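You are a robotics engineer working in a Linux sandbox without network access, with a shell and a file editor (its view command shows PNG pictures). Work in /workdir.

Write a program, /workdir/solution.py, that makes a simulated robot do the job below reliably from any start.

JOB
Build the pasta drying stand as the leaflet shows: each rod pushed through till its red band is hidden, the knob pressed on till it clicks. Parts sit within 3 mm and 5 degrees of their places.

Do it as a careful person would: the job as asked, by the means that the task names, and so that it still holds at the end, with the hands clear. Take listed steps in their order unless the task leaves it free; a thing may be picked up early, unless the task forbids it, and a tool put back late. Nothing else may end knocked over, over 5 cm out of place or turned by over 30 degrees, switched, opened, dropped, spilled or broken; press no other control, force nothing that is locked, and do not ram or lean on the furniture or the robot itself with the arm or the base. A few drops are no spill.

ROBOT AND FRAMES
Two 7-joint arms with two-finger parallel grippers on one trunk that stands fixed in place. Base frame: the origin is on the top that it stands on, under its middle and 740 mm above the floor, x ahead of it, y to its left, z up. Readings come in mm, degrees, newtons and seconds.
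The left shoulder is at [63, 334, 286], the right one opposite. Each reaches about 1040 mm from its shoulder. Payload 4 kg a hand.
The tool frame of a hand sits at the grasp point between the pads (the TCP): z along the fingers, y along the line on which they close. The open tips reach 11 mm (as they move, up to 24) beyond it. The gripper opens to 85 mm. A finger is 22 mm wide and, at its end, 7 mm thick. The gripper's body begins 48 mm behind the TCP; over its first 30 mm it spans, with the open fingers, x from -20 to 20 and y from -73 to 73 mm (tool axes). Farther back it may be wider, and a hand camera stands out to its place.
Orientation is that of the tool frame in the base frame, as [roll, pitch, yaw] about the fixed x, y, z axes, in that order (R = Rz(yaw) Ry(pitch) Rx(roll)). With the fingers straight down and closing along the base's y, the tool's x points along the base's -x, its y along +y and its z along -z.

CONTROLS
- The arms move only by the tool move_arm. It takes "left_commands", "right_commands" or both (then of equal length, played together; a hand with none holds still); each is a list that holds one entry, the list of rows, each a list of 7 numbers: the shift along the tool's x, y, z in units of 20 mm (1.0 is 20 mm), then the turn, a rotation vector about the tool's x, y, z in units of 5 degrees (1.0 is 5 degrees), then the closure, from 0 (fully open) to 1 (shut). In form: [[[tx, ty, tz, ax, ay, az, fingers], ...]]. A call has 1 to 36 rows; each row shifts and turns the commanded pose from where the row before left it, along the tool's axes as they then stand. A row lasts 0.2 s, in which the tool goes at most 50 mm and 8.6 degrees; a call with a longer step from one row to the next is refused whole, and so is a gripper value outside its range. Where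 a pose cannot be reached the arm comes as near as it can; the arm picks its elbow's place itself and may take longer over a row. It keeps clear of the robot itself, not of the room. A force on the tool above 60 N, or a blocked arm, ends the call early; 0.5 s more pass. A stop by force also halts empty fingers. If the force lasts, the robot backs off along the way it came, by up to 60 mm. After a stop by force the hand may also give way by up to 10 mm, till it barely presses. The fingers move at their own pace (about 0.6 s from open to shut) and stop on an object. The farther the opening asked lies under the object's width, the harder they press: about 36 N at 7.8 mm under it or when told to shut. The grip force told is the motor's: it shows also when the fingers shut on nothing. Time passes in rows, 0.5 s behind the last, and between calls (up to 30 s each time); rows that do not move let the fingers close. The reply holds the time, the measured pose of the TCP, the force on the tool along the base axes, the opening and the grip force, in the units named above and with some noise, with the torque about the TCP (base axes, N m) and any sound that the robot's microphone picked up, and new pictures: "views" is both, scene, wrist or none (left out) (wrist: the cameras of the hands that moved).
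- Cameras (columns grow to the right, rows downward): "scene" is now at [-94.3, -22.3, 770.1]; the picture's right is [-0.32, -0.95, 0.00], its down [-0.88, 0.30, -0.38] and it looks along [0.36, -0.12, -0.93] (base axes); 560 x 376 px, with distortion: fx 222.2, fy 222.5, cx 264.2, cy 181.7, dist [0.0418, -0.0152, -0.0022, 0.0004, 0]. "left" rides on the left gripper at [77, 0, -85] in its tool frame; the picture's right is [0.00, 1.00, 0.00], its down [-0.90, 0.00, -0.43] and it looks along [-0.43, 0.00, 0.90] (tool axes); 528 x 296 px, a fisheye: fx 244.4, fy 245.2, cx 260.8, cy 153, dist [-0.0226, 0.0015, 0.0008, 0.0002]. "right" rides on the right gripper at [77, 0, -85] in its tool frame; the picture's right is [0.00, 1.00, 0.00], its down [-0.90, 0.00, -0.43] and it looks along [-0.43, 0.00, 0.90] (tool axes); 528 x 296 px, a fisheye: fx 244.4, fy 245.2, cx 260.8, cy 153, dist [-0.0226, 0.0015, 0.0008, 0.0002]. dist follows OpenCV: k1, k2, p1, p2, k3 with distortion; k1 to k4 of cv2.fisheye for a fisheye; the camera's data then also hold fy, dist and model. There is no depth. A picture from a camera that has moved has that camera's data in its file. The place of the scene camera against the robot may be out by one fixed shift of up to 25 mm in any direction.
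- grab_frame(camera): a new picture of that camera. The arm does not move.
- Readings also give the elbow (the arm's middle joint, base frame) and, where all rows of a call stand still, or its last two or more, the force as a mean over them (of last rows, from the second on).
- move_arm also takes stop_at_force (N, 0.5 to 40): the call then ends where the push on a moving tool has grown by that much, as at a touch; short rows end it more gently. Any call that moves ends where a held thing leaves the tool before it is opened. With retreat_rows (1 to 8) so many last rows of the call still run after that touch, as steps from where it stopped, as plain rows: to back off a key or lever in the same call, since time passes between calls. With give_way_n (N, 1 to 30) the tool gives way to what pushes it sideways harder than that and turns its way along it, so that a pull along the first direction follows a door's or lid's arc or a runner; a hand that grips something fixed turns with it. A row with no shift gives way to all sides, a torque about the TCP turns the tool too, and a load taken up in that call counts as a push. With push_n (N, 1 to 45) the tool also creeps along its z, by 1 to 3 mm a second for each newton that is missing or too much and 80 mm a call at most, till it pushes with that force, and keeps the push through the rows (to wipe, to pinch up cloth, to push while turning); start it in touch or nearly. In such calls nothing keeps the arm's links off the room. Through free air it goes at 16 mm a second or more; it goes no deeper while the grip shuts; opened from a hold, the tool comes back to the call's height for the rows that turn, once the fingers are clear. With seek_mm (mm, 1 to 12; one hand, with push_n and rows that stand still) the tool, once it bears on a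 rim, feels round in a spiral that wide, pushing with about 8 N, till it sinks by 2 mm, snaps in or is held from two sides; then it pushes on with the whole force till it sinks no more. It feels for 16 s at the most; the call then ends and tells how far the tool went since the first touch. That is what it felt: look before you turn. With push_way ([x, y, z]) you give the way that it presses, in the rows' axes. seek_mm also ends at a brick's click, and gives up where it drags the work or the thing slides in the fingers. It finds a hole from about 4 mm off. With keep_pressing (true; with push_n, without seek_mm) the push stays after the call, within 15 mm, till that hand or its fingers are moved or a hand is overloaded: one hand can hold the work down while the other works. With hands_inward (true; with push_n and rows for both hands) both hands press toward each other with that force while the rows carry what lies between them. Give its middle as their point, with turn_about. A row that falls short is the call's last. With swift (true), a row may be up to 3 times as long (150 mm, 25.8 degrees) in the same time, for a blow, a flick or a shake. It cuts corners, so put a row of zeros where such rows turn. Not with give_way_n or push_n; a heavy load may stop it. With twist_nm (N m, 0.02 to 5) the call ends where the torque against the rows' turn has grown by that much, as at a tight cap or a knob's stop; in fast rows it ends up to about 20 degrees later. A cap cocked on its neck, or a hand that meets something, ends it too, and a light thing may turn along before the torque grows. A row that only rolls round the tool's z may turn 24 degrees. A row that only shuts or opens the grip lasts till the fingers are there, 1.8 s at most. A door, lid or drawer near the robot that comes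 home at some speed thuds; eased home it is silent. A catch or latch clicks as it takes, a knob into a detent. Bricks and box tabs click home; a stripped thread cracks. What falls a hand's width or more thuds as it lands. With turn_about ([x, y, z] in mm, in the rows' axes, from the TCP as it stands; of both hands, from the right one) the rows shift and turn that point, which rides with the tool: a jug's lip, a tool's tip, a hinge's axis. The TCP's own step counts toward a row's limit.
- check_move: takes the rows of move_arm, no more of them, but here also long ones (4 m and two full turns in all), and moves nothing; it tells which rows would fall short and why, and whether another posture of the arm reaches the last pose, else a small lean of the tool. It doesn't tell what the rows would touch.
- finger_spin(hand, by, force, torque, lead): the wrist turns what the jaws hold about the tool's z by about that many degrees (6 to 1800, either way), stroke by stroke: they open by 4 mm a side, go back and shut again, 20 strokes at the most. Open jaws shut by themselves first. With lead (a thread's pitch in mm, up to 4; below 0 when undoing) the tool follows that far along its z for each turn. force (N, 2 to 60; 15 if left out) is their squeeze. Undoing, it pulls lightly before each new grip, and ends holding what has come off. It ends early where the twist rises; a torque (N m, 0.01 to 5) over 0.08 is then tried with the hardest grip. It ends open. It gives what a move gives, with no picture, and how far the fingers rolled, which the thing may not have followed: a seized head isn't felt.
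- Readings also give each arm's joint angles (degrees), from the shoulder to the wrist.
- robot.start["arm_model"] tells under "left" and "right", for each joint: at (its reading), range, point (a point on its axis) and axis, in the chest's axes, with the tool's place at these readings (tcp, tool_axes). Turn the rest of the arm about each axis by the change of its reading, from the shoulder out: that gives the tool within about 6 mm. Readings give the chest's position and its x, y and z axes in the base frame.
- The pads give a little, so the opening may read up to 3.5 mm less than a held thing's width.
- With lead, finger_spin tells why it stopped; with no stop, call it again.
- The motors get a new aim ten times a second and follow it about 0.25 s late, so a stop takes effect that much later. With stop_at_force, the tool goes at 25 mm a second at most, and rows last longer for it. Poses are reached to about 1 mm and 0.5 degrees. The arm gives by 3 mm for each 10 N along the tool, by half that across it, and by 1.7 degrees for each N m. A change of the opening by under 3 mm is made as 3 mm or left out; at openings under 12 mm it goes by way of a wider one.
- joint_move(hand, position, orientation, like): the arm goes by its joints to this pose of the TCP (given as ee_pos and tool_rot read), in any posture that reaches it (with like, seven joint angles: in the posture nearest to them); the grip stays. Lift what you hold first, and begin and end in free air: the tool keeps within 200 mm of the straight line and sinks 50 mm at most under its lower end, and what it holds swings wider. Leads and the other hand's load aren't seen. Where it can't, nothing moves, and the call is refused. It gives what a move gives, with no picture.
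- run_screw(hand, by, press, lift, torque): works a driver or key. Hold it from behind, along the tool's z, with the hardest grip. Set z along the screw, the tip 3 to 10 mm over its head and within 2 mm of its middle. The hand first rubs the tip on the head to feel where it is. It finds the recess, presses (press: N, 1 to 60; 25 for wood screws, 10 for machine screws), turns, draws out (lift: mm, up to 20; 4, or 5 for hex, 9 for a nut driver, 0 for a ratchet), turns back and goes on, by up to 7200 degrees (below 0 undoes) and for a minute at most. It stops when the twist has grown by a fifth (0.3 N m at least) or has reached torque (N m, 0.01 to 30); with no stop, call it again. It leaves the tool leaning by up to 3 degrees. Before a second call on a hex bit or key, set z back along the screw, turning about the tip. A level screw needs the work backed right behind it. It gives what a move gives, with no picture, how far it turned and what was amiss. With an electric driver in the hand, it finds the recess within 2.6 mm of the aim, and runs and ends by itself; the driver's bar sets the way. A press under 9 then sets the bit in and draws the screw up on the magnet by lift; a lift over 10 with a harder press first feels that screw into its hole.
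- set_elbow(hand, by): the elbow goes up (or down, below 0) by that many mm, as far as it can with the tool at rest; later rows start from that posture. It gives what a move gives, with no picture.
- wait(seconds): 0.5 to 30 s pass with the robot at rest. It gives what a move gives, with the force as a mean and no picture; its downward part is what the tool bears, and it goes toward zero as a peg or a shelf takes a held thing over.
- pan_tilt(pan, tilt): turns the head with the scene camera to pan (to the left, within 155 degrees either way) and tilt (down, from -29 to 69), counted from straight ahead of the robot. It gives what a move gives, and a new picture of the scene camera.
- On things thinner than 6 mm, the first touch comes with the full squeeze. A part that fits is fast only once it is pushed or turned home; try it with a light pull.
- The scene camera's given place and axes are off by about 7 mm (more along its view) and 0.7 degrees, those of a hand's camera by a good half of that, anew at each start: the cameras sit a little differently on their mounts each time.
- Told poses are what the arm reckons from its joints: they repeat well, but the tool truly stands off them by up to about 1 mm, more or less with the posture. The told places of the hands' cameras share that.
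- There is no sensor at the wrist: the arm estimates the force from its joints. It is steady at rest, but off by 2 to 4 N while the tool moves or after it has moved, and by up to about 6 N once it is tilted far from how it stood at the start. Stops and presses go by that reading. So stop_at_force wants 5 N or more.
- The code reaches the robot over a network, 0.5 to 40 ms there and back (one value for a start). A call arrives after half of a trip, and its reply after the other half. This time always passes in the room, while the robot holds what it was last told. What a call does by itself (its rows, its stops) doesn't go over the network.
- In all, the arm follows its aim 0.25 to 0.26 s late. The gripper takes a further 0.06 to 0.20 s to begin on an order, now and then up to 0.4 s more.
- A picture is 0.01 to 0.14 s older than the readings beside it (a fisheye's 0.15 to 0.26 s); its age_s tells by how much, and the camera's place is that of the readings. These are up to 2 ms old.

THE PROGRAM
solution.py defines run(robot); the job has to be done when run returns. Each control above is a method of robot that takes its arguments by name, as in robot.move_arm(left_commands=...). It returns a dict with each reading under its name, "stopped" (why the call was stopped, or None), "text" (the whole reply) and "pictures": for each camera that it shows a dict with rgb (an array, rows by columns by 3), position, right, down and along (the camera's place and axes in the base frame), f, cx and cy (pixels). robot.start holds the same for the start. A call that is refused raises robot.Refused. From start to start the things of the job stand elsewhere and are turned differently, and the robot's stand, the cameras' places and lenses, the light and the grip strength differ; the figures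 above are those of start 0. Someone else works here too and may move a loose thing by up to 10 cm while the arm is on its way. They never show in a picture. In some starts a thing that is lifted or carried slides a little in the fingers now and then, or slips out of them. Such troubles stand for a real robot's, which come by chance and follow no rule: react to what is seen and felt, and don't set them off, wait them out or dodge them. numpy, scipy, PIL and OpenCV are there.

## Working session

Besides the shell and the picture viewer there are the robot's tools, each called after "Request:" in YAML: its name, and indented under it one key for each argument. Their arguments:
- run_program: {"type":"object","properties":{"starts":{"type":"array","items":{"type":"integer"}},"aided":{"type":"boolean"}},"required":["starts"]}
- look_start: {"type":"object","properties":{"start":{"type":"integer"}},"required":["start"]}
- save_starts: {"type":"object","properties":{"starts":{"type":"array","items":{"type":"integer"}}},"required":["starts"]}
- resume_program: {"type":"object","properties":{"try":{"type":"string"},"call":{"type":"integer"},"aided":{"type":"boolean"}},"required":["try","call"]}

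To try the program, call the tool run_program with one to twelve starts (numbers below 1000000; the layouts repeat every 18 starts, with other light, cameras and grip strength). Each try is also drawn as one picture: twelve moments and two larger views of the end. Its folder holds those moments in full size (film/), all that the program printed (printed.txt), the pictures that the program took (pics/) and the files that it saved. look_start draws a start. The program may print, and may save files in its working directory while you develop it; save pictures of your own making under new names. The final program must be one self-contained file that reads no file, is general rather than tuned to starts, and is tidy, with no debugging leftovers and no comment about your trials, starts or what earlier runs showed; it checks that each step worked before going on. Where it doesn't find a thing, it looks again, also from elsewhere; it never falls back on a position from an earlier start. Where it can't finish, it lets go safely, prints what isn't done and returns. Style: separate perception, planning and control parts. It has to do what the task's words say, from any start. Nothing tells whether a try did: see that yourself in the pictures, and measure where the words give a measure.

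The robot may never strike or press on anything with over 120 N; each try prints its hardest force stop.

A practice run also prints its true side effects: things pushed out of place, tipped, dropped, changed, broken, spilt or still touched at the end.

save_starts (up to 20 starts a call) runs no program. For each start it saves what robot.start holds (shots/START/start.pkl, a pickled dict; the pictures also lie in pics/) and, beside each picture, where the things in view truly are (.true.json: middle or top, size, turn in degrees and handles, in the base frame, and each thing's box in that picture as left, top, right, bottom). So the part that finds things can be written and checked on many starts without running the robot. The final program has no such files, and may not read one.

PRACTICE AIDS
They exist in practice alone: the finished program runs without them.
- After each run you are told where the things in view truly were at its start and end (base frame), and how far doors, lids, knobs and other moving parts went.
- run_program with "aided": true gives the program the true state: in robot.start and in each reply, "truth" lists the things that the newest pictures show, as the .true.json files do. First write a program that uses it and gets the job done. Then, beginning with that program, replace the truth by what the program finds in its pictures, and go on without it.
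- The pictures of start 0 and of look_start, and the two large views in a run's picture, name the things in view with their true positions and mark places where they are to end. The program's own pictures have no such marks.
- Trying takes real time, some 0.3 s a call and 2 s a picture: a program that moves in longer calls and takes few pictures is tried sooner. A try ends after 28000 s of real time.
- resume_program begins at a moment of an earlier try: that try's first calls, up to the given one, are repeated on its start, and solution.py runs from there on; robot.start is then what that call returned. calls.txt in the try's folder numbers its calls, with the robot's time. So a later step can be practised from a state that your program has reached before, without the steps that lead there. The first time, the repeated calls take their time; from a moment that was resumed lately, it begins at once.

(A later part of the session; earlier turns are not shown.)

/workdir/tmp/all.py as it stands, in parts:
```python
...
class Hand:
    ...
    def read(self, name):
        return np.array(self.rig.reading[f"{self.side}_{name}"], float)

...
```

Request:
run_program:
  starts: [122,117,118,109,112,120]

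```text
start 122: the program ran to its end; ended at 804 s after 493 calls; force stops 0; side effects: none; picture: runs/025_start122/film.png
truly, at the start (base frame, mm): lower foot bar middle [182.0, -241.0, 15.0], turned 107.0 degrees; upper foot bar middle [273.0, 92.0, 15.0], turned 4.0 degrees; drilled post middle [219.0, 162.0, 27.0], turned 90.0 degrees; drying rod middle [108.0, -761.0, 6.0], turned -177.0 degrees; drying rod middle [225.0, -627.0, 18.0], turned 180.0 degrees; drying rod middle [225.0, -598.0, 18.0], turned 180.0 degrees; drying rod middle [225.0, -569.0, 18.0], turned 180.0 degrees; drying rod middle [225.0, -541.0, 18.0], turned 180.0 degrees; drying rod middle [225.0, -512.0, 18.0], turned 180.0 degrees; drying rod middle [338.0, -193.0, 6.0], turned 106.0 degrees; drying rod middle [225.0, -454.0, 18.0], turned 180.0 degrees; drying rod middle [225.0, -425.0, 18.0], turned 180.0 degrees; acorn knob middle [94.0, -44.0, 17.0], turned -131.0 degrees
truly, at the end (base frame, mm): lower foot bar middle [276.0, -174.0, 15.0], turned 130.0 degrees; upper foot bar middle [276.0, -174.0, 15.0], turned 40.0 degrees; drilled post middle [276.0, -174.0, 174.0], turned -51.0 degrees; drying rod middle [277.0, -172.0, 311.0], turned 109.0 degrees; drying rod middle [277.0, -174.0, 271.0], turned 70.0 degrees; drying rod middle [276.0, -175.0, 251.0], turned 49.0 degrees; drying rod middle [277.0, -174.0, 211.0], turned 9.0 degrees; drying rod middle [276.0, -174.0, 231.0], turned 29.0 degrees; drying rod middle [278.0, -174.0, 191.0], turned -11.0 degrees; drying rod middle [277.0, -173.0, 291.0], turned 90.0 degrees; drying rod middle [276.0, -174.0, 171.0], turned -31.0 degrees; drying rod middle [277.0, -175.0, 151.0], turned -50.0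 degrees; acorn knob middle [276.0, -174.0, 353.0], turned 90.0 degrees; brood frame middle [135.0, 711.0, 65.0], turned 90.0 degrees
205/252 13/19 26/30 | 112/156 108/126
 rod [-0.4   0.12  0.32 -0.04  0.09  0.4 ] 63/85 14/15 10/10 | 39/55 21/28
 peep 6.5 -6.44 [-0.7 -3.7 -0.7]
  home -0.08
 band [0.0, 0.0]
== step 10 done at 638.2 cpu 58
steady -20.4 [ 276.18 -179.64  331.16] 151.88 -0.64
 post [1.7  1.11 0.21] [-0.12 -0.01  0.27] 37/53 28/28
 post [-0.36  1.84  0.89] [-0.32  0.35  1.  ] 34/46 28/28
take rod right [ 251. -715.    6.] 32.43 36 647.1
check rod [-1.07 -0.24  0.  ] 68/68 5/7 10/10
 hold [ 0.94  0.99  1.48 -0.23 -0.44  0.34] 19/23 7/7 11.6
 hold [-1.83 -0.56  3.32  0.26  6.37  0.27] 21/32 7/7 11.6
pivot -7.5 54.42
 rod [ 1.06 -0.42 -1.88  0.09  0.63  0.7 ] 60/92 8/8 7/10 | 39/72 28/28
 rod [ 0.41 -0.24 -0.74  0.09  0.19 -1.  ] 135/171 14/14 15/20 | 72/119 56/56
 rod [-0.05 -0.19 -0.13  0.05 -0.01 -0.11] 205/248 14/14 24/30 | 104/167 84/84
 rod [ 0.51 -0.79 -0.7   0.2   0.21  0.2 ] 67/87 13/14 10/10 | 32/48 14/14
 peep 8.0 -8.0 [ 0.8 -0.8 -0.3]
  home -0.89
  home -0.26
 band [0.0, 0.0]
== step 11 done at 688.4 cpu 60
steady -21.38 [ 270.45 -176.83  337.01] 151.88 -0.64
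 post [2.33 1.45 0.11] [-0.04  0.01 -1.19] 29/48 14/14
 post [-0.62  1.51  0.96] [-0.31  0.08  1.69] 28/46 14/14
take rod right [ 109. -763.    9.] 34.17 36 697.3
check rod [-0.5   0.63 -0.54] 66/66 7/7 10/10
 hold [ 0.28  1.1   1.91 -0.24 -0.23  0.26] 21/25 7/7 12.0
 hold [-2.19 -1.12  5.81  0.29  4.54  0.07] 27/35 7/7 12.0
pivot -6.75 47.98
 rod [ 0.37 -0.69 -0.87  0.19  1.45  0.16] 58/77 8/11 10/10 | 35/75 14/14
 rod [ 1.24 -0.45 -1.56  0.16  0.27 -0.4 ] 112/158 11/12 19/20 | 60/120 28/28
 rod [ 0.22 -0.04 -0.65  0.01  0.08  0.  ] 163/232 11/12 28/30 | 89/166 42/42
 rod [ 0.6   0.55 -0.51 -0.19 -0.21  0.69] 54/85 14/14 9/10 | 31/51
 peep 6.5 -7.03 [ 0.7 -1.8 -1.3]
  home -0.22
 band [0.0, 0.0]
== step 12 done at 737.8 cpu 61
take knob right [284. 250.  17.] 1.5 60 737.8
check knob [ 0.02 -1.75  0.01] 33/44
 hold [-1.47  0.27 -1.17 -5.54 12.07  2.24] 27/34 32.3
  swing right [ 105.   32.   54.   91.   30.  111. -121.] None
 hold [ 0.17 -0.16 -0.46  2.09  1.17 -1.62] 19/33 32.3
 view [103.65 104.74  77.86]
 line [-0.31 -0.22  0.26  3.02 -0.14 -1.71] [-2.02 -4.34 34.13  1.12  1.18 -0.01] ['31/60', '47/75']
 line [-0.42  0.11  1.04 -1.63 -0.91  0.57] [-0.53 -0.02 19.15  0.23 -1.14  0.  ] ['54/85', '71/121']
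 on pin 6.0 [-2.5 -3.6  2.3]
  press 2 -0.1 -1.4
  press 4 3.0 -2.5
  press 6 9.5 -2.7
  press 8 15.5 -2.9
  HEARD heard: snap 787.4
  press 10 18.4 -4.1
== step 13 done at 791.6 cpu 63
The stand is built.

start 117: the program ran to its end; ended at 733 s after 471 calls; force stops 0; side effects: none; picture: runs/025_start117/film.png
truly, at the start (base frame, mm): lower foot bar middle [232.0, 39.0, 15.0], turned -23.0 degrees; upper foot bar middle [314.0, 290.0, 15.0], turned -178.0 degrees; drilled post middle [269.0, 412.0, 27.0], turned 90.0 degrees; drying rod middle [252.0, -533.0, 6.0], turned -159.0 degrees; drying rod middle [184.0, -91.0, 6.0], turned -168.0 degrees; drying rod middle [275.0, -348.0, 18.0], turned 180.0 degrees; drying rod middle [275.0, -319.0, 18.0], turned 180.0 degrees; drying rod middle [275.0, -291.0, 18.0], turned 180.0 degrees; drying rod middle [275.0, -262.0, 18.0], turned 180.0 degrees; drying rod middle [275.0, -233.0, 18.0], turned 180.0 degrees; drying rod middle [275.0, -204.0, 18.0], turned 180.0 degrees; drying rod middle [275.0, -175.0, 18.0], turned 180.0 degrees; acorn knob middle [278.0, 203.0, 17.0], turned 99.0 degrees
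truly, at the end (base frame, mm): lower foot bar middle [290.0, -14.0, 15.0], turned -30.0 degrees; upper foot bar middle [290.0, -14.0, 15.0], turned 60.0 degrees; drilled post middle [290.0, -14.0, 174.0], turned -32.0 degrees; drying rod middle [289.0, -14.0, 311.0], turned 128.0 degrees; drying rod middle [290.0, -15.0, 211.0], turned 29.0 degrees; drying rod middle [290.0, -14.0, 291.0], turned 108.0 degrees; drying rod middle [290.0, -14.0, 271.0], turned 89.0 degrees; drying rod middle [290.0, -15.0, 251.0], turned 69.0 degrees; drying rod middle [290.0, -15.0, 231.0], turned 49.0 degrees; drying rod middle [289.0, -14.0, 191.0], turned 10.0 degrees; drying rod middle [290.0, -14.0, 171.0], turned -11.0 degrees; drying rod middle [290.0, -14.0, 151.0], turned -31.0 degrees; acorn knob middle [290.0, -14.0, 353.0], turned 29.0 degrees
55 14/16 19/30 | 111/168 120/126
 rod [ 0.8  -0.14  0.1   0.02 -0.2   0.34] 72/91 12/14 10/10 | 35/79 26/28
 peep 7.0 -8.24 [ 0.8 -1.8 -1.1]
  home -0.7
  home -0.03
 band [0.0, 0.0]
== step 10 done at 571.5 cpu 46
steady -20.75 [289.25 -16.42 331.16] 172.84 -0.64
 post [-0.65  0.92  0.15] [ 0.05  0.02 -0.27] 40/51 28/28
 post [0.33 0.77 0.25] [0.17 0.11 0.1 ] 31/45 28/28
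take rod right [ 274. -347.   17.] 19.24 36 580.2
check rod [-1.41  4.6   0.8 ] 67/67 7/7 10/10
 hold [ 0.81  0.62  1.59 -0.15 -2.48  0.26] 23/29 7/7 11.5
 hold [ 1.33  0.4  -0.58 -0.02 -1.79 -0.19] 16/25 7/7 11.1
pivot 3.0 61.27
 rod [ 0.34 -0.15 -0.34  0.01 -0.33  0.16] 74/97 7/7 0/10 | 38/55 28/28
 rod [ 0.93 -0.36 -0.47  0.06  0.04  0.09] 150/175 14/14 9/20 | 72/99 56/56
 rod [-0.12 -0.11  0.06  0.02 -0.03 -0.04] 223/253 14/14 18/30 | 108/151 84/84
 rod [ 0.88 -0.43 -0.77  0.07  0.25  0.19] 64/91 14/14 10/10 | 40/74 14/14
 peep 7.5 -7.49 [ 0.6 -1.1 -1.5]
  home -0.46
 band [0.0, 0.0]
== step 11 done at 619.0 cpu 48
steady -18.92 [287.09 -16.11 337.01] 172.84 -0.64
 post [-2.19  0.28  0.1 ] [ 0.08 -0.02  1.45] 38/49 14/14
 post [-0.26  0.87  0.42] [-0.05  0.01  0.89] 34/44 14/14
take rod right [ 252. -533.    7.] 29.31 36 627.8
check rod [-0.14  0.19 -0.26] 69/70 7/7 10/10
 hold [ 0.27  0.24  0.86 -0.05  1.14  0.09] 29/31 7/7 12.0
 hold [ 0.66  0.49 -0.4  -0.12  0.51 -0.  ] 22/32 7/7 12.0
pivot -0.75 37.85
 rod [-1.23  0.    3.49  0.01 -1.52 -0.11] 71/85 11/11 8/10 | 46/60 14/14
 rod [ 0.26  0.01  0.03 -0.01 -0.16  0.17] 142/166 13/13 17/20 | 83/108 28/28
 rod [ 0.22 -0.22 -0.71  0.06  0.09 -0.02] 217/239 12/12 20/30 | 115/149 42/42
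 rod [ 1.62 -0.24 -0.52  0.04  0.12  0.42] 69/92 14/14 10/10 | 37/75
 peep 7.0 -7.87 [-0.2 -2.2 -1.1]
  home -0.99
  home 0.72
  home 0.03
 band [0.0, 0.0]
== step 12 done at 670.4 cpu 50
take knob left [407. 219.  17.] 1.5 60 670.4
check knob [ 1.17  1.26 -0.04] 27/46
 hold [ -1.28   0.26  -0.67  -7.04  14.57 -13.41] 24/34 33.6
 hold [-0.75 -0.13  0.49  2.58 -0.49 -0.92] 26/37 33.6
 view [  76.99 -181.49   55.21]
 view [-108.92 -143.79   98.32]
 line [ 0.18  0.05 -0.48 -1.04  0.54  0.14] [ 3.72 -2.68 33.81 -0.12  0.52  0.  ] ['90/114', '99/131']
 line [ 0.09  0.05  0.08 -0.98 -0.04 -0.07] [ 0.11  0.44 20.26  0.63 -0.11  0.  ] ['117/151', '143/195']
 on pin 5.67 [-1.6 -0.6  0.3]
  press 2 0.2 -1.63
  press 4 4.1 -2.73
  press 6 6.5 -2.93
  press 8 10.8 -3.13
  HEARD heard: snap 719.1
  press 10 13.5 -4.13
== step 13 done at 723.6 cpu 53
The stand is built.

start 118: the program ran to its end; ended at 802 s after 495 calls; force stops 0; side effects: none; picture: runs/025_start118/film.png
truly, at the start (base frame, mm): lower foot bar middle [359.0, -249.0, 15.0], turned 102.0 degrees; upper foot bar middle [181.0, 78.0, 15.0], turned 180.0 degrees; drilled post middle [219.0, 162.0, 27.0], turned 90.0 degrees; drying rod middle [225.0, -657.0, 18.0], turned 180.0 degrees; drying rod middle [126.0, -745.0, 6.0], turned -19.0 degrees; drying rod middle [225.0, -598.0, 18.0], turned 180.0 degrees; drying rod middle [225.0, -569.0, 18.0], turned 180.0 degrees; drying rod middle [225.0, -541.0, 18.0], turned 180.0 degrees; drying rod middle [225.0, -512.0, 18.0], turned 180.0 degrees; drying rod middle [64.0, -168.0, 6.0], turned -34.0 degrees; drying rod middle [247.0, -239.0, 6.0], turned -88.0 degrees; drying rod middle [225.0, -425.0, 18.0], turned 180.0 degrees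; acorn knob middle [317.0, -68.0, 17.0], turned -120.0 degrees
truly, at the end (base frame, mm): lower foot bar middle [269.0, -67.0, 15.0], turned 144.0 degrees; upper foot bar middle [269.0, -67.0, 15.0], turned 54.0 degrees; drilled post middle [269.0, -67.0, 174.0], turned -37.0 degrees; drying rod middle [269.0, -68.0, 251.0], turned 63.0 degrees; drying rod middle [269.0, -69.0, 291.0], turned -77.0 degrees; drying rod middle [268.0, -68.0, 231.0], turned 43.0 degrees; drying rod middle [268.0, -68.0, 211.0], turned 23.0 degrees; drying rod middle [269.0, -67.0, 191.0], turned 3.0 degrees; drying rod middle [270.0, -67.0, 171.0], turned -17.0 degrees; drying rod middle [270.0, -67.0, 311.0], turned -57.0 degrees; drying rod middle [269.0, -69.0, 271.0], turned -96.0 degrees; drying rod middle [270.0, -68.0, 151.0], turned -37.0 degrees; acorn knob middle [269.0, -67.0, 353.0], turned -16.0 degrees; brood frame middle [135.0, 711.0, 65.0], turned 90.0 degrees
 -0.15 -0.42  0.04  0.1  -0.04] 8/21 7/7 12.0
pivot 1.5 61.59
 rod [-0.82 -0.66  1.08  0.17 -0.1   0.37] 74/96 7/7 6/10 | 39/56 28/28
 rod [ 0.51 -0.11 -0.52  0.03  0.06  0.01] 147/173 13/14 11/20 | 71/104 56/56
 rod [ 0.09 -0.05 -0.16  0.01  0.01  0.01] 222/252 13/14 17/30 | 104/152 84/84
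 rod [-0.49 -0.59 -0.03  0.14  0.2   0.03] 63/87 14/14 6/10 | 31/54 14/14
 peep 8.5 -7.65 [ 0.1 -2.  -0.8]
  home -0.98
  home -0.08
 band [0.0, 0.0]
== step 11 done at 622.0 cpu 53
steady -20.62 [265.2  -70.13 337.01] 167.23 -0.64
 post [0.57 1.03 0.19] [ 0.04 -0.    0.52] 39/52 14/14
 post [-1.53  2.28  0.95] [-0.06  0.15  1.12] 32/49 14/14
aside rod [ 264. -282.    6.]
take rod left [  64. -167.    5.] 2.34 36 633.5
check rod [0.13 0.15 0.33] 50/56 7/7 10/10
 hold [-0.41 -0.45 -0.93  0.11 -0.54  0.13] 33/39 10/10 12.0
 hold [ 0.47 -0.1  -0.36  0.02  0.4   0.02] 31/37 10/10 11.5
check rod [ 0.2  -0.1  -0.04] 56/56 7/7 10/10
take rod right [ 264. -282.    6.] 12.66 36 664.5
check rod [-1.8  -1.15 -0.42] 67/68 7/7 10/10
 hold [ 1.62  0.51 -0.04 -0.13 -0.59  0.17] 17/22 7/7 11.5
steady -1.42 [267.12 -64.04 337.01] 167.23 -0.64
 post [-2.99  0.45  0.16] [ 0.02 -0.03  0.39] 36/54 14/14
 post [-0.71  1.61  0.8 ] [-0.29  0.1   0.21] 30/46 13/14
 hold [ 0.   -0.32  0.18  0.08  0.83  0.01] 11/23 7/7 11.5
pivot 0.0 49.29
 rod [-0.41 -0.39  0.15  0.09 -0.43  0.08] 53/81 7/7 5/10 | 40/56 13/14
 rod [-0.13 -0.08  0.01  0.02  0.05  0.08] 130/162 9/9 8/20 | 74/104 26/28
 rod [ 0.15 -0.02  0.04  0.   -0.01  0.05] 202/238 9/9 13/30 | 99/148 39/42
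 rod [-0.11 -0.36 -0.59  0.09  0.05 -0.06] 64/84 12/14 5/10 | 32/52
 peep None -6.68 [ 0.7 -1.4  1. ]
  home 0.19
 band [0.0, 0.0]
== step 12 done at 727.6 cpu 59
take knob right [ 300. -360.   17.] 1.52 60 727.6
check knob [ 0.48 -0.1   0.32] 28/42
 hold [-0.4   0.34 -0.41 -7.03 -1.01 -0.01] 12/32 32.4
 hold [-0.37  0.44 -0.59 -9.15 -0.96 -0.01] 12/32 32.4
 hold [-0.67 -0.21 -1.36  3.67 -1.84  0.49] 11/37 32.4
 hold [ 2.37 -0.22 -9.26  2.4   6.42 -0.62] 13/32 32.4
 view [141.45 142.62  52.25]
 view [-51.28 192.83  55.95]
 line [-3.37 -0.03  8.5   2.35  7.01  0.96] [-0.06  0.46 34.85 -2.8  13.45  0.33] ['75/101', '93/161 1/11']
 line [-0.46 -0.1   0.83  1.05  0.03 -0.98] [ 1.12  0.12 19.51  0.47 -0.1   0.  ] ['108/137', '118/199 2/11']
 on pin 5.92 [ 1.4 -0.5  3.4]
  press 2 0.2 -1.08
  press 4 3.3 -1.78
  press 6 8.1 -2.18
  press 8 13.6 -2.28
  HEARD heard: snap 787.2
  press 10 16.0 -3.38
== step 13 done at 791.5 cpu 63
The stand is built.

start 109: the program ran to its end; ended at 1015 s after 611 calls; force stops 0; side effects: none; picture: runs/025_start109/film.png
truly, at the start (base frame, mm): lower foot bar middle [312.0, 63.0, 15.0], turned -90.0 degrees; upper foot bar middle [142.0, 489.0, 15.0], turned 4.0 degrees; drilled post middle [269.0, 412.0, 27.0], turned 90.0 degrees; drying rod middle [275.0, -407.0, 18.0], turned 180.0 degrees; drying rod middle [275.0, -377.0, 18.0], turned 180.0 degrees; drying rod middle [275.0, -348.0, 18.0], turned 180.0 degrees; drying rod middle [315.0, -486.0, 6.0], turned 169.0 degrees; drying rod middle [275.0, -291.0, 18.0], turned 180.0 degrees; drying rod middle [275.0, -262.0, 18.0], turned 180.0 degrees; drying rod middle [275.0, -233.0, 18.0], turned 180.0 degrees; drying rod middle [152.0, -97.0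, 6.0], turned -180.0 degrees; drying rod middle [403.0, 17.0, 6.0], turned -105.0 degrees; acorn knob middle [228.0, 153.0, 17.0], turned 142.0 degrees
truly, at the end (base frame, mm): lower foot bar middle [234.0, 8.0, 15.0], turned -21.0 degrees; upper foot bar middle [234.0, 8.0, 15.0], turned -111.0 degrees; drilled post middle [234.0, 8.0, 174.0], turned -23.0 degrees; drying rod middle [234.0, 9.0, 271.0], turned 98.0 degrees; drying rod middle [234.0, 9.0, 251.0], turned 79.0 degrees; drying rod middle [234.0, 8.0, 231.0], turned 58.0 degrees; drying rod middle [234.0, 9.0, 291.0], turned 118.0 degrees; drying rod middle [234.0, 8.0, 211.0], turned 38.0 degrees; drying rod middle [235.0, 9.0, 171.0], turned -2.0 degrees; drying rod middle [234.0, 8.0, 191.0], turned 18.0 degrees; drying rod middle [234.0, 8.0, 311.0], turned 138.0 degrees; drying rod middle [234.0, 8.0, 151.0], turned -22.0 degrees; acorn knob middle [234.0, 8.0, 353.0], turned -1.0 degrees
.11] 24/30 7/7 11.6
 hold [ 1.8   0.74 -1.56 -0.22 -1.23  0.3 ] 14/25 7/7 11.6
pivot 1.5 45.08
 rod [-0.74 -0.43  2.17  0.09 -1.24  0.25] 52/87 7/8 0/10 | 29/61 14/14
 rod [ 0.09 -0.24 -0.44  0.06  0.17 -0.32] 127/166 11/11 6/20 | 55/112 28/28
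 rod [-0.08 -0.14 -0.18  0.03  0.02 -0.08] 192/243 11/11 10/30 | 75/154 42/42
  stop right stopped in row 10 (right hand): the force on the tool changed by as much as was asked; the commanded pose now lies on the row's line, as far along as the tool got 5.68 0.25 [1.1 1.  0.2] 11.6 852.0
 hold [ 0.43  0.59 -0.39 -0.14  0.05  0.14] 18/28 7/7 11.6
pivot 0.75 52.65
 rod [-0.34 -0.19  0.95  0.05 -0.79 -0.06] 65/89 8/8 0/10 | 33/59 14/14
 rod [ 0.52 -0.17 -0.86  0.04  0.03  0.11] 138/168 9/9 2/20 | 59/105 28/28
 rod [ 0.1  -0.1  -0.28  0.02  0.04 -0.01] 202/245 9/9 4/30 | 84/154 42/42
 rod [ 1.1  -0.36 -0.88  0.08  0.26  0.29] 56/87 14/14 8/10 | 28/65
 peep None -7.48 [ 1.  -0.6  1. ]
  home 0.24
 band [0.0, 0.0]
== step 12 done at 878.8 cpu 75
take knob left [287. 255.  17.] 1.66 60 878.8
  swing left [ 70.  11. -46. 101.  51.  99.  57.] None
  swing left [24.  9. -0. 93.  4. 97. 10.] None
check knob [-1.76  0.54 -0.13] 41/42
 hold [ 0.8  -0.12  0.17  2.02 -1.29 -0.94] 23/33 32.3
At step 13: the left arm has no free path to [245.   9. 423.].
== TROUBLE 4 at 897.5
feet [-0.69  0.55 -0.01  0.01 -0.01  2.08] 391/443
found [('knob', 288, 255, 17, 0.97)]
take knob right [288. 255.  17.] 4.5 60 933.6
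  swing right [ 63.  35.  19.  45.   2.  98. -70.] None
  swing right [  69.   53.    1.   15.   -1.  112. -103.] None
  swing right [  69.   53.   -0.   58.    0.   69. -103.] None
check knob [-3.4  -0.65 -0.36] 45/46
 hold [ 0.46  0.23  0.2  -4.7   0.26  0.17] 29/39 32.7
  swing right [ 50.  50.  -1.  47. -21.  73. -23.] None
  swing right [ 32.  46.  -3.  36. -38.  80.  50.] None
 hold [-0.36 -0.25 -0.6   5.31 -8.   -0.01] 17/42 32.7
 hold [ -0.14  -0.17  11.13   4.87 -49.33   3.77] 17/41 32.7
 view [138.49 136.06  51.25]
  swing left [ 29. -14.  19. 105. -38.  68. -32.] None
 view [-47.84 185.14  54.13]
 line [ 0.33 -0.12 -1.26  2.55  4.9  -0.52] [ 1.82 -0.54 33.52  0.57 -3.19  0.02] ['79/114', '78/138 5/14']
 line [-0.09 -0.06 -0.19  1.1   0.38  0.05] [ 0.27  0.16 19.96 -0.02  0.39  0.  ] ['114/155', '103/179 5/14']
 on pin 5.31 [ 0.4 -2.9 -1.5]
  press 2 1.4 -1.99
  press 4 5.8 -2.19
  press 6 10.8 -2.49
  press 8 14.9 -2.59
  HEARD heard: snap 998.9
  press 10 17.8 -3.29
== step 13 done at 1003.2 cpu 82
The stand is built.

start 112: the program ran to its end; ended at 868 s after 517 calls; force stops 0; side effects: none; picture: runs/025_start112/film.png
truly, at the start (base frame, mm): lower foot bar middle [180.0, -237.0, 15.0], turned 88.0 degrees; upper foot bar middle [194.0, 30.0, 15.0], turned 16.0 degrees; drilled post middle [219.0, 162.0, 27.0], turned 90.0 degrees; drying rod middle [225.0, -657.0, 18.0], turned 180.0 degrees; drying rod middle [222.0, -761.0, 6.0], turned 167.0 degrees; drying rod middle [225.0, -597.0, 18.0], turned -180.0 degrees; drying rod middle [225.0, -568.0, 18.0], turned -180.0 degrees; drying rod middle [225.0, -541.0, 18.0], turned 180.0 degrees; drying rod middle [225.0, -512.0, 18.0], turned 180.0 degrees; drying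 rod middle [225.0, -483.0, 18.0], turned 180.0 degrees; drying rod middle [324.0, -206.0, 6.0], turned 116.0 degrees; drying rod middle [225.0, -425.0, 18.0], turned 180.0 degrees; acorn knob middle [10.0, -168.0, 17.0], turned 30.0 degrees
truly, at the end (base frame, mm): lower foot bar middle [270.0, -71.0, 15.0], turned -34.0 degrees; upper foot bar middle [271.0, -71.0, 15.0], turned -125.0 degrees; drilled post middle [271.0, -71.0, 174.0], turned -36.0 degrees; drying rod middle [271.0, -70.0, 271.0], turned 84.0 degrees; drying rod middle [270.0, -70.0, 291.0], turned 104.0 degrees; drying rod middle [270.0, -72.0, 251.0], turned 65.0 degrees; drying rod middle [271.0, -71.0, 211.0], turned 24.0 degrees; drying rod middle [270.0, -72.0, 231.0], turned 45.0 degrees; drying rod middle [270.0, -71.0, 191.0], turned 4.0 degrees; drying rod middle [269.0, -70.0, 171.0], turned -16.0 degrees; drying rod middle [269.0, -68.0, 311.0], turned -55.0 degrees; drying rod middle [271.0, -71.0, 151.0], turned -35.0 degrees; acorn knob middle [271.0, -71.0, 353.0], turned 31.0 degrees; brood frame middle [135.0, 711.0, 65.0], turned 90.0 degrees
7
  home 0.45
 band [0.0, 0.0]
== step 10 done at 699.2 cpu 70
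steady -20.96 [272.46 -77.9  331.16] 167.24 -0.64
 post [-0.86  2.27  0.1 ] [-0.19 -0.04 -0.38] 34/55 28/28
 post [-1.02  1.56  0.54] [-0.49  0.41  1.29] 33/51 28/28
take rod right [ 224. -761.    9.] 36.1 36 708.2
check rod [-0.69 -0.84 -0.59] 69/70 7/7 10/10
 hold [ 0.4   0.48  1.8  -0.1  -0.45  0.24] 23/31 7/7 12.0
 hold [-0.21  0.09 -0.01 -0.04  0.28  0.09] 9/22 7/7 12.0
pivot 0.0 65.36
 rod [-0.52  0.12  1.37 -0.03 -0.58  0.13] 79/101 7/7 8/10 | 37/57 28/28
 rod [ 0.4  -0.06 -0.36  0.02  0.08 -0.18] 152/181 14/14 16/20 | 68/105 56/56
 rod [-0.2  -0.07  0.33  0.02 -0.07 -0.06] 230/260 14/14 25/30 | 99/154 84/84
 rod [-0.54 -0.43 -0.21  0.1   0.19 -0.01] 67/90 14/14 10/10 | 36/69 14/14
 peep 7.0 -7.3 [-0.3  0.6  0.1]
  home -0.1
 band [0.0, 0.0]
== step 11 done at 749.4 cpu 72
steady -21.45 [264.09 -75.36 337.01] 167.24 -0.64
 post [1.68 2.32 0.05] [-0.09 -0.03 -0.8 ] 34/50 14/14
 post [-1.09  1.56  0.53] [-0.26  0.04  0.91] 29/49 14/14
take rod right [ 192. -808.    8.] 37.08 36 758.3
check rod [ 1.54  0.38 -1.18] 69/70 7/7 8/10
 hold [ 1.43  0.94  1.62 -0.2   0.25 -0.03] 22/34 7/7 11.6
 hold [ 0.89 -0.36  0.24  0.09 -0.16  0.1 ] 20/31 7/7 11.6
pivot -0.75 37.45
 rod [ 0.9  -0.43 -2.14  0.1   0.76  0.01] 56/82 7/7 0/10 | 35/56 14/14
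 rod [ 0.01  0.04 -0.08 -0.01 -0.04  0.18] 128/160 9/9 1/20 | 62/105 28/28
 rod [ 0.06  0.08 -0.11 -0.02  0.02  0.08] 192/234 9/9 4/30 | 90/157 42/42
 rod [ 0.55 -1.05 -1.29  0.23  0.24  0.52] 52/80 14/14 7/10 | 42/74
 peep 5.0 -7.2 [0.6 0.2 0. ]
  home -0.68
  home -0.68
  home 0.79
  home -0.1
 band [0.0, 0.0]
== step 12 done at 803.8 cpu 73
take knob left [   7. -169.   17.] 1.63 60 803.8
check knob [-0.69  1.52 -0.86] 42/44
 hold [ 0.42  0.35 -0.66 -8.42 -4.37 -1.68] 16/34 33.5
 hold [  4.15   0.05  -0.45 -12.56 -27.37 -17.31] 17/34 33.5
 hold [ 0.69  0.1   0.13 -2.25  1.5  -2.94] 15/34 33.5
 hold [  6.99  -0.13 -14.15  -8.6   30.41  -6.51] 13/36 33.5
 view [  65.37 -180.74   54.69]
 view [-113.96 -136.07   90.96]
 line [-1.5  -0.34 -0.39  8.55  8.76  4.27] [ 0.17 -3.65 35.75 -3.77 10.35  0.34] ['78/113', '86/127 5/13']
 line [-0.13 -0.03 -0.08  0.05  0.02 -1.47] [ 0.24  0.5  20.69  1.39  0.04 -0.  ] ['108/157', '136/201 11/26']
 on pin 6.38 [-2.3  3.1 -1.7]
  press 2 0.2 -1.32
  press 4 4.7 -1.52
  press 6 9.4 -1.82
  press 8 14.0 -1.62
  press 10 16.2 -1.72
  HEARD heard: snap 851.6
  press 12 18.2 -2.82
== step 13 done at 856.0 cpu 76
The stand is built.

start 120: the program ran to its end; ended at 783 s after 468 calls; force stops 0; side effects: none; picture: runs/025_start120/film.png
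truly, at the start (base frame, mm): lower foot bar middle [104.0, -227.0, 15.0], turned 2.0 degrees; upper foot bar middle [288.0, -36.0, 15.0], turned -119.0 degrees; drilled post middle [219.0, 162.0, 27.0], turned 90.0 degrees; drying rod middle [228.0, -734.0, 6.0], turned -173.0 degrees; drying rod middle [225.0, -627.0, 18.0], turned 180.0 degrees; drying rod middle [225.0, -598.0, 18.0], turned 180.0 degrees; drying rod middle [225.0, -569.0, 18.0], turned 180.0 degrees; drying rod middle [225.0, -541.0, 18.0], turned 180.0 degrees; drying rod middle [225.0, -512.0, 18.0], turned 180.0 degrees; drying rod middle [225.0, -483.0, 18.0], turned 180.0 degrees; drying rod middle [225.0, -454.0, 18.0], turned 180.0 degrees; drying rod middle [225.0, -425.0, 18.0], turned 180.0 degrees; acorn knob middle [357.0, -311.0, 17.0], turned -39.0 degrees
truly, at the end (base frame, mm): lower foot bar middle [270.0, -65.0, 15.0], turned 147.0 degrees; upper foot bar middle [270.0, -65.0, 15.0], turned 57.0 degrees; drilled post middle [271.0, -65.0, 174.0], turned -35.0 degrees; drying rod middle [271.0, -65.0, 311.0], turned 125.0 degrees; drying rod middle [271.0, -66.0, 291.0], turned 106.0 degrees; drying rod middle [271.0, -66.0, 271.0], turned 85.0 degrees; drying rod middle [270.0, -66.0, 251.0], turned 66.0 degrees; drying rod middle [270.0, -66.0, 231.0], turned 46.0 degrees; drying rod middle [271.0, -65.0, 211.0], turned 25.0 degrees; drying rod middle [270.0, -66.0, 191.0], turned 5.0 degrees; drying rod middle [268.0, -65.0, 171.0], turned -15.0 degrees; drying rod middle [272.0, -66.0, 151.0], turned -34.0 degrees; acorn knob middle [271.0, -65.0, 353.0], turned 44.0 degrees; brood frame middle [135.0, 711.0, 65.0], turned 90.0 degrees
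15/126
 rod [ 0.6   0.02  0.21 -0.01  0.13  0.13] 68/84 13/16 10/10 | 34/56 24/28
 peep None -6.91 [ 1.9  0.2 -0.1]
  home -0.34
 band [0.0, 0.0]
== step 10 done at 606.9 cpu 57
steady -20.63 [275.64 -71.84 331.16] 167.92 -0.64
 post [-2.73  1.92  0.03] [-0.08 -0.03 -0.08] 32/55 27/28
 post [-0.73  1.72  0.15] [-0.15  0.06  0.73] 35/48 27/28
take rod right [ 226. -628.   17.] 32.28 36 615.9
check rod [-1.83  7.9   1.43] 62/64 3/7 10/10
 hold [ 0.37  0.64 -0.16 -0.13 -1.05  0.19] 15/21 7/7 11.5
 hold [-0.41 -0.33  0.13  0.07 -0.38 -0.13] 16/22 7/7 11.5
pivot 0.75 62.03
 rod [-0.69 -0.2   0.4   0.03 -0.18  0.1 ] 76/91 7/8 8/10 | 39/57 27/28
 rod [ 0.3  -0.05 -0.17  0.    0.02  0.14] 151/171 14/16 18/20 | 71/102 54/56
 rod [ 0.06 -0.12 -0.29  0.02  0.06  0.  ] 225/250 14/16 27/30 | 102/148 81/84
 rod [ 1.17 -0.43 -0.38  0.08 -0.14 -0.08] 69/84 14/16 10/10 | 31/51 14/14
 peep 6.5 -6.63 [ 0.8 -1.9 -0.1]
  home -0.26
 band [0.0, 0.0]
== step 11 done at 656.2 cpu 58
steady -21.01 [269.66 -69.52 337.01] 167.92 -0.64
 post [-2.59  1.91 -0.08] [-0.02 -0.04 -0.01] 30/50 13/14
 post [-0.77  2.33  0.3 ] [-0.05  0.12  2.39] 30/48 13/14
take rod right [ 230. -734.   11.] 36.0 36 665.5
check rod [-0.68 -0.15 -1.17] 65/68 7/7 10/10
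 hold [ 0.8   0.98  2.06 -0.2  -0.06  0.24] 17/24 7/7 12.0
 hold [-0.25 -0.93  1.36  0.23  0.06 -0.56] 22/29 7/7 12.0
pivot 0.75 47.13
 rod [-1.39 -0.66  2.17  0.15 -0.78  0.08] 67/87 9/10 7/10 | 37/60 14/14
 rod [ 0.03  0.08  0.35 -0.02 -0.17  0.43] 135/164 12/13 14/20 | 63/103 26/28
 rod [ 0.25  0.15 -0.37 -0.04  0.08  0.14] 203/238 11/11 22/30 | 91/148 39/42
 rod [ 0.38  0.37 -0.23 -0.09  0.14 -0.  ] 69/87 14/14 10/10 | 25/55
 peep 5.5 -6.64 [ 1.2 -0.5  1.4]
  home 0.16
 band [0.0, 0.0]
== step 12 done at 706.9 cpu 60
take knob left [ 355. -309.   17.] 1.5 60 706.9
check knob [-0.12  1.81 -0.36] 44/46
 hold [-0.14  0.42  0.28 -8.21  1.46  0.74] 23/34 33.5
 hold [-0.18  0.    1.12  0.32 -1.87 -0.65] 17/38 33.5
 hold [  4.44   0.99   3.12 -14.95 -14.17   8.73] 14/37 33.5
 view [  56.45 -187.51   52.24]
 view [-189.68   43.62   51.54]
 line [ 0.05  0.01 -1.87 -0.86  1.98  2.29] [ 6.7  -0.16 33.22 -1.61  0.1   0.  ] ['51/119', '72/115']
 line [ 0.78 -0.16  0.15  3.15 -0.25 -0.8 ] [-0.25 -0.48 20.09  0.45 -0.46  0.  ] ['66/162', '104/166']
 on pin 5.46 [-1.4  0.9 -0.6]
  press 2 1.4 -1.74
  press 4 7.5 -1.64
  press 6 8.7 -1.74
  press 8 14.1 -2.14
  HEARD heard: snap 765.6
  press 10 17.5 -3.14
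== step 13 done at 770.0 cpu 65
The stand is built.
```

```bash
cd /workdir && cat > sm.py <<'EOF'
import sys,glob,re,numpy as np
for d in sorted(glob.glob(f'runs/{sys.argv[1]}_start*')):
    t=open(d+'/printed.txt').read().split('\n')
    print('##',d)
    for l in t:
        if l.startswith(('At step','While','Not done','LOST','  stop','  refused','Traceback','The robot','aside')) or 'HEARD' in l and 'snap' not in l: print('  ',l[:170].replace('the force on the tool changed by as much as was asked; the commanded pose now lies on the row\'s line, as far along as the tool got','F'))
    print('   peep',[l.split()[1] for l in t if l.startswith(' peep')],'band',[l[6:] for l in t if l.startswith(' band') and l!=' band [0.0, 0.0]'])
EOF
python3 sm.py 025; ls runs/025_start109
```

```text
## runs/025_start109
   aside rod [ 204. -522.    6.]
   aside knob [288. 258.  17.]
     stop left stopped in row 6 (left hand): the force on the tool changed by as much as was asked; the commanded pose now lies on the row's line, as far along as the tool g
     stop right stopped in row 5 (right hand): the held thing left the tool; the commanded pose is now the measured one 0.34 0.24 [-0.3  0.3  0.3] 0.0 319.9
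   At step 5: the rod did not come along.
   LOST rod [ 402.1 -233.5   97. ]
     stop left stopped in row 5 (left hand): the force on the tool changed by as much as was asked; the commanded pose now lies on the row's line, as far along as the tool g
   At step 5: the fingers met something at the post.
     refused left [101.  21.   0.  93.  41.  97.  51.] 80.0
   At step 11: the fingers missed the rod.
     stop right stopped in row 10 (right hand): the force on the tool changed by as much as was asked; the commanded pose now lies on the row's line, as far along as the too
   At step 13: the left arm has no free path to [245.   9. 423.].
   peep ['7.0', '6.5', '7.0', '0.0', 'None', 'None', '0.0', '6.5', '5.5', '6.5', 'None'] band []
## runs/025_start112
   aside rod [ 192. -798.    6.]
     stop right stopped in row 6 (right hand): the force on the tool changed by as much as was asked; the commanded pose now lies on the row's line, as far along as the tool
   At step 1: the rod is not where it was.
     stop right stopped in row 13 (right hand): the force on the tool changed by as much as was asked; the commanded pose now lies on the row's line, as far along as the too
   At step 2: the fingers met something at the upper foot bar.
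     refused left [ -2.  34. -34. 122.  56. -27.  53.] 80.0
   peep ['7.0', '6.5', '7.0', '7.0', '7.5', '8.5', '7.5', '7.0', '5.0'] band []
## runs/025_start117
   aside rod [288. 150.   6.]
   aside knob [408. 210.  17.]
   peep ['8.0', '7.5', '6.5', '7.0', '7.5', '8.0', '7.0', '7.5', '7.0'] band []
## runs/025_start118
   aside rod [ 264. -750.    6.]
     stop right stopped in row 6 (right hand): the force on the tool changed by as much as was asked; the commanded pose now lies on the row's line, as far along as the tool
   aside knob [ 300. -354.   17.]
     stop right stopped in row 6 (right hand): the force on the tool changed by as much as was asked; the commanded pose now lies on the row's line, as far along as the tool
   aside rod [ 264. -282.    6.]
   peep ['7.0', 'None', '6.5', '10.0', '9.0', '7.5', '7.5', '8.5', 'None'] band []
## runs/025_start120
   aside upper foot bar [276. 246.  15.]
     stop right stopped in row 11 (right hand): the force on the tool changed by as much as was asked; the commanded pose now lies on the row's line, as far along as the too
   At step 1: the fingers met something at the upper foot bar.
   aside upper foot bar [276. 246.  15.]
     stop right stopped in row 6 (right hand): the force on the tool changed by as much as was asked; the commanded pose now lies on the row's line, as far along as the tool
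     stop right stopped in row 13 (right hand): the force on the tool changed by as much as was asked; the commanded pose now lies on the row's line, as far along as the too
   peep ['7.0', '8.0', '7.5', '7.5', 'None', 'None', 'None', '6.5', '5.5'] band []
## runs/025_start122
   aside rod [228. -30.   6.]
   At step 1: the fingers missed the rod.
   aside rod [ 252. -714.    6.]
   peep ['8.0', '7.0', '7.0', '7.0', '7.5', '7.5', '6.5', '8.0', '6.5'] band []
calls.txt
film
film.png
joints.txt
pics
printed.txt
solution.py
step12.pkl
step13.pkl
step2.pkl
step3.pkl
trouble1.pkl
trouble2.pkl
trouble3.pkl
trouble4.pkl
```

View /workdir/runs/025_start109/film.png

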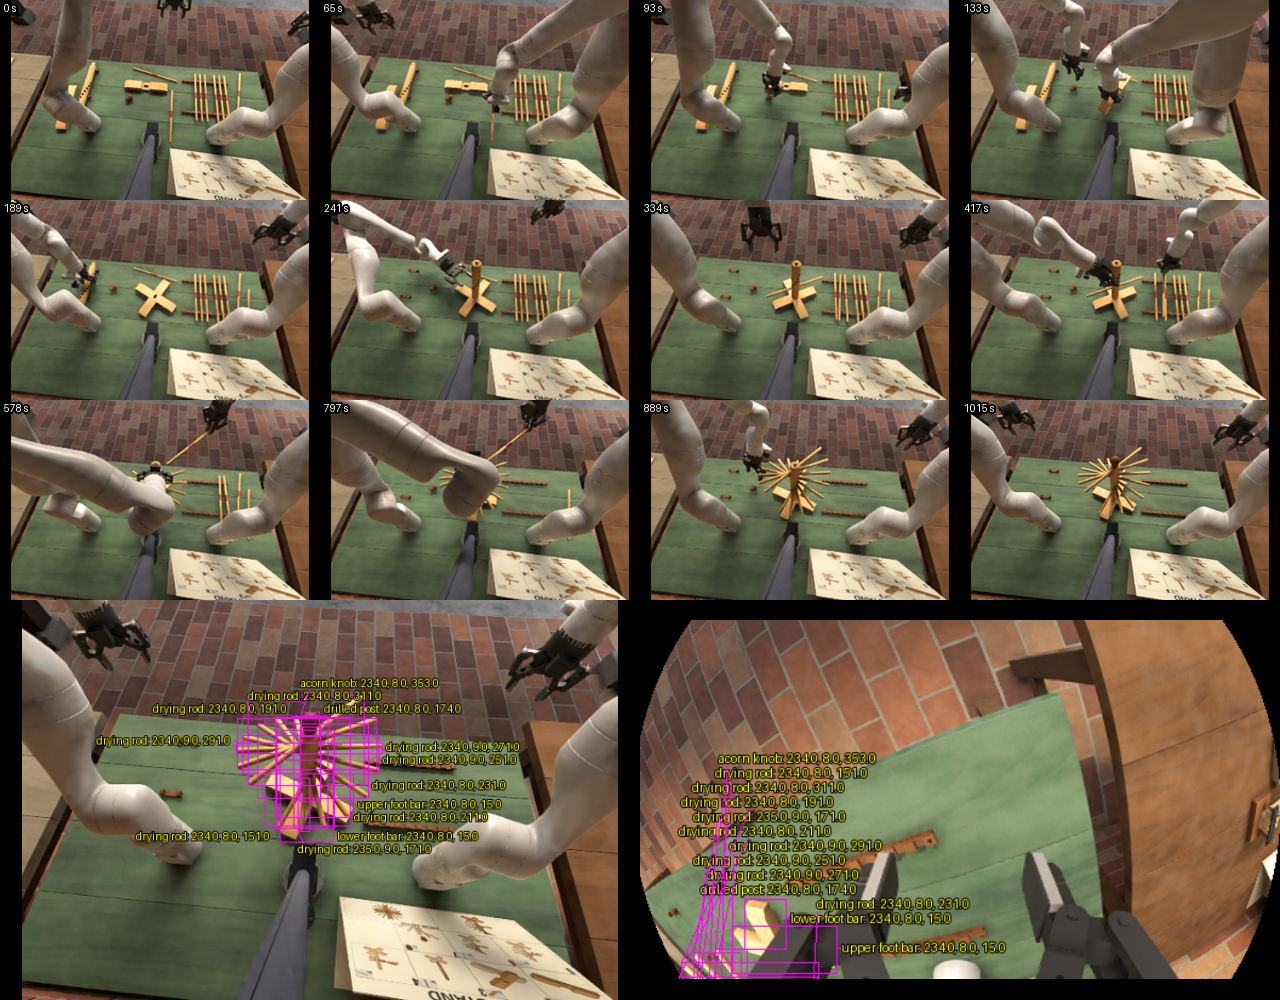

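```bash
cd /workdir && head -c 900 shots/3/pics/000_scene.true.json; echo; ls runs/025_start112/pics | tail -30 | tr '\n' ' '; grep -n -B6 -A3 "At step" runs/025_start112/printed.txt | cut -c1-260;  grep -n -B6 -A3 "At step" runs/025_start120/printed.txt | cut -c1-260; grep -n -B6 -A3 "At step" runs/025_start122/printed.txt | cut -c1-260
```

```text
{"time_s": 0.0, "things": [{"name": "lower foot bar", "centre": [222.0, -181.0, 15.0], "size": [260.0, 50.0, 30.0], "yaw": -70.0, "tilt": 0, "foot_top_z": [0.0, 30.0], "box": [226, 175, 296, 244]}, {"name": "upper foot bar", "centre": [270.0, 72.0, 15.0], "size": [260.0, 50.0, 30.0], "yaw": -7.0, "tilt": 0, "foot_top_z": [0.0, 30.0], "box": [162, 189, 198, 277]}, {"name": "drilled post", "centre": [319.0, 162.0, 27.0], "size": [38.0, 38.0, 343.0], "yaw": 90.0, "tilt": 90, "foot_top_z": [6.0, 48.0], "box": [123, 179, 164, 285]}, {"name": "drying rod", "centre": [325.0, -657.0, 18.0], "size": [300.0, 12.0, 12.0], "yaw": 180.0, "tilt": 5, "foot_top_z": [11.0, 25.0], "box": [343, 99, 370, 131]}, {"name": "drying rod", "centre": [325.0, -626.0, 18.0], "size": [300.0, 12.0, 12.0], "yaw": -180.0, "tilt": 5, "foot_top_z": [11.0, 25.0], "box": [337, 102, 379, 152]}, {"name": "drying rod", "centre
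510_right.json 510_right.png 511_left.json 511_left.png 513_left.json 513_left.png 515_left.json 515_left.png 519_right.json 519_right.png 520_left.json 520_left.png 523_left.json 523_left.png 530_right.json 530_right.png 531_left.json 531_left.png 535_left.json 535_left.png 541_left.json 541_left.png 545_left.json 545_left.png 547_right.json 547_right.png 550_right.json 550_right.png 552_right.json 552_right.png 4-take rod right [ 325. -206.    7.] 1.22 36 23.4
5-check rod [-0.71  0.26 -0.46] 40/54 7/7 10/10
6- hold [-0.08 -0.   -0.8  -0.    0.64 -0.06] 31/37 10/10 12.0
7- hold [ 0.39  0.27  0.08 -0.06 -0.45  0.01] 35/42 10/10 12.0
8-  stop right stopped in row 6 (right hand): the force on the tool changed by as much as was asked; the commanded pose now lies on the row's line, as far along as the tool got 2.06 0.26 [0.5 0.4 0.5] 12.0 65.5
9-check rod [0. 0. 0.] 0/54 0/7 0/10
10:At step 1: the rod is not where it was.
11-== TROUBLE 1 at 69.0
12-found [('lower', 180, -236, 15, 0.89), ('upper', 195, 30, 15, 0.71), ('post', 218, 162, 27, 0.9), ('rod', 225, -511, 16, 0.97), ('rod', 226, -482, 19, 0.97), ('rod', 225, -424, 18, 0.97), ('rod', 225, -540, 16, 0.96), ('rod', 224, -761, 9, 0.95), ('rod', 22
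13-take lower foot bar left [ 180. -236.   15.] 0.0 74 95.7
--
20-== step 1 done at 133.5 cpu 35
21-take upper foot bar right [195.  30.  15.] 0.0 66 133.5
22-  swing left [12. 29. -1. 91.  1. 60. 59.] None
23-  swing left [-22.  21.   0.  93.  -0.  66.   0.] None
24-check upper foot bar [ 0.3  -0.56  0.  ] 70/90 24/28
25-  stop right stopped in row 13 (right hand): the force on the tool changed by as much as was asked; the commanded pose now lies on the row's line, as far along as the tool got 6.64 0.18 [0.1 0.  0.1] 66.4 154.4
26:At step 2: the fingers met something at the upper foot bar.
27-== TROUBLE 2 at 155.5
28-  swing left [-56.  -4. -53. 117. -14.  67.  40.] None
29-  swing left [-56.  -8. -66. 117. -11.  61.  -5.] None
1-found [('lower', 105, -228, 15, 0.82), ('upper', 290, -36, 15, 0.82), ('post', 219, 162, 25, 0.88), ('rod', 226, -512, 16, 0.97), ('rod', 226, -454, 19, 0.97), ('rod', 226, -541, 20, 0.97), ('rod', 226, -628, 17, 0.96), ('rod', 226, -484, 19, 0.96), ('rod', 
2-site [282. -84.   0.]
3-aside upper foot bar [276. 246.  15.]
4-take upper foot bar right [290. -36.  15.] 2.0 74 24.2
5-check upper foot bar [-0.69 -1.72  0.  ] 109/124 25/28
6-  stop right stopped in row 11 (right hand): the force on the tool changed by as much as was asked; the commanded pose now lies on the row's line, as far along as the tool got 19.69 0.35 [-2.3  0.7  3.3] 74.5 53.1
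7:At step 1: the fingers met something at the upper foot bar.
8-== TROUBLE 1 at 54.2
9-found [('lower', 105, -228, 15, 0.84), ('upper', 340, 16, 15, 0.7), ('post', 219, 162, 25, 0.86), ('rod', 226, -512, 16, 0.97), ('rod', 226, -425, 18, 0.97), ('rod', 226, -541, 17, 0.97), ('rod', 226, -454, 19, 0.96), ('rod', 226, -483, 19, 0.96), ('rod', 22
10-aside upper foot bar [276. 246.  15.]
1-found [('lower', 182, -242, 15, 0.88), ('upper', 274, 92, 15, 0.81), ('post', 219, 162, 26, 0.89), ('rod', 225, -455, 19, 0.97), ('rod', 225, -426, 18, 0.97), ('rod', 224, -542, 16, 0.95), ('rod', 225, -513, 19, 0.95), ('rod', 109, -763, 9, 0.91), ('rod', 33
2-site [ 282. -192.    0.]
3-aside rod [228. -30.   6.]
4-take rod left [ 339. -194.    7.] 1.45 36 23.6
5-check rod [ 0.13  2.79 -0.48] 48/54 7/7 10/10
6-  opening 0.0
7:At step 1: the fingers missed the rod.
8-== TROUBLE 1 at 57.0
9-  swing left [36. 29. -8. 85. -2. 82. 83.] None
10-  swing left [ 24.  18.   0.  88. -16. 102. 148.] None
```

```bash
cd /workdir && grep -n -B6 -A3 "At step" runs/025_start109/printed.txt | sed 's/the force on the tool changed.*tool got/F/' | cut -c1-200; grep -h "  stop" runs/025_start*/printed.txt | sed 's/the force on the tool changed.*tool got/F/' | cut -c1-200
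```

```text
66-steady -20.24 [241.12   1.5  220.62] -178.44 -0.72
67- post [0.15 1.57 0.2 ] [-0.01  0.01  0.03] 93/100 79/84
68- post [0.1  0.2  0.65] [ 0.17 -0.14 -0.09] 47/70 46/63
69-take rod right [ 276. -232.   16.] 13.79 22 310.0
70-check rod [-1.31 -0.78  0.16] 67/68 7/7 10/10
71-  stop right stopped in row 5 (right hand): the held thing left the tool; the commanded pose is now the measured one 0.34 0.24 [-0.3  0.3  0.3] 0.0 319.9
72:At step 5: the rod did not come along.
73-== TROUBLE 1 at 319.9
74-LOST rod [ 402.1 -233.5   97. ]
75-feet [ 0.62  3.77 -0.01 -0.03 -0.02  2.28] 453/501
76-found [('rod', 204, -522, 5, 0.97), ('rod', 316, -486, 6, 0.97), ('rod', 275, -377, 16, 0.96), ('rod', 275, -347, 15, 0.96), ('rod', 275, -291, 16, 0.93), ('rod', 275, -407, 15, 0.93), ('rod', 276,
77-steady -2.03 [241.3    7.12 220.61] 91.56 -0.72
78- post [ 0.6  -1.56  0.16] [ 0.03 -0.04 -1.48] 60/97 41/42
79-  stop left stopped in row 5 (left hand): F 0.32 0.23 [ 1.4  0.9 -0.5] 58.1 362.1
80:At step 5: the fingers met something at the post.
81-== TROUBLE 2 at 363.1
82-  swing right [  32.   11.    3.  104.    9.   84. -123.] None
83-  swing right [  32.   10.    0.  105.   10.   83. -123.] None
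--
200-  swing left [101.  20.   0.  91.  41.  99.  52.] None
201- post [0.06 1.65 0.18] [ 0.04 -0.01 -0.38] 35/52 27/28
202- post [-0.23  0.54  0.6 ] [ 0.1  -0.14  0.55] 28/49 28/28
203-take rod right [ 316. -486.    6.] 29.63 36 716.9
204-check rod [ 0.03 -0.55 -0.14] 72/72 7/7 10/10
205-  opening 0.0
206:At step 11: the fingers missed the rod.
207-== TROUBLE 3 at 728.4
208-  swing left [ 59.   7. -15.  73.  33. 103. 137.] None
209-  swing left [ 46.   7. -17.  61.  28. 108. 164.] None
--
250-== step 12 done at 878.8 cpu 75
251-take knob left [287. 255.  17.] 1.66 60 878.8
252-  swing left [ 70.  11. -46. 101.  51.  99.  57.] None
253-  swing left [24.  9. -0. 93.  4. 97. 10.] None
254-check knob [-1.76  0.54 -0.13] 41/42
255- hold [ 0.8  -0.12  0.17  2.02 -1.29 -0.94] 23/33 32.3
256:At step 13: the left arm has no free path to [245.   9. 423.].
257-== TROUBLE 4 at 897.5
258-feet [-0.69  0.55 -0.01  0.01 -0.01  2.08] 391/443
259-found [('knob', 288, 255, 17, 0.97)]
  stop left stopped in row 6 (left hand): F 1.77 0.2 [1.2 2.1 2.3] 33.7 106.7
  stop right stopped in row 5 (right hand): the held thing left the tool; the commanded pose is now the measured one 0.34 0.24 [-0.3  0.3  0.3] 0.0 319.9
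  stop left stopped in row 5 (left hand): F 0.32 0.23 [ 1.4  0.9 -0.5] 58.1 362.1
  stop right stopped in row 10 (right hand): F 5.68 0.25 [1.1 1.  0.2] 11.6 852.0
  stop right stopped in row 6 (right hand): F 2.06 0.26 [0.5 0.4 0.5] 12.0 65.5
  stop right stopped in row 13 (right hand): F 6.64 0.18 [0.1 0.  0.1] 66.4 154.4
  stop right stopped in row 6 (right hand): F 1.8 0.11 [0.2 0.1 2. ] 11.5 70.9
  stop right stopped in row 6 (right hand): F 2.49 0.21 [0.  0.3 2.5] 33.6 99.6
  stop right stopped in row 11 (right hand): F 19.69 0.35 [-2.3  0.7  3.3] 74.5 53.1
  stop right stopped in row 6 (right hand): F 2.52 0.25 [-0.7  1.2  0. ] 50.0 115.1
  stop right stopped in row 13 (right hand): F 0.92 0.23 [ 0.7  0.5 -0.6] 50.0 183.6
```

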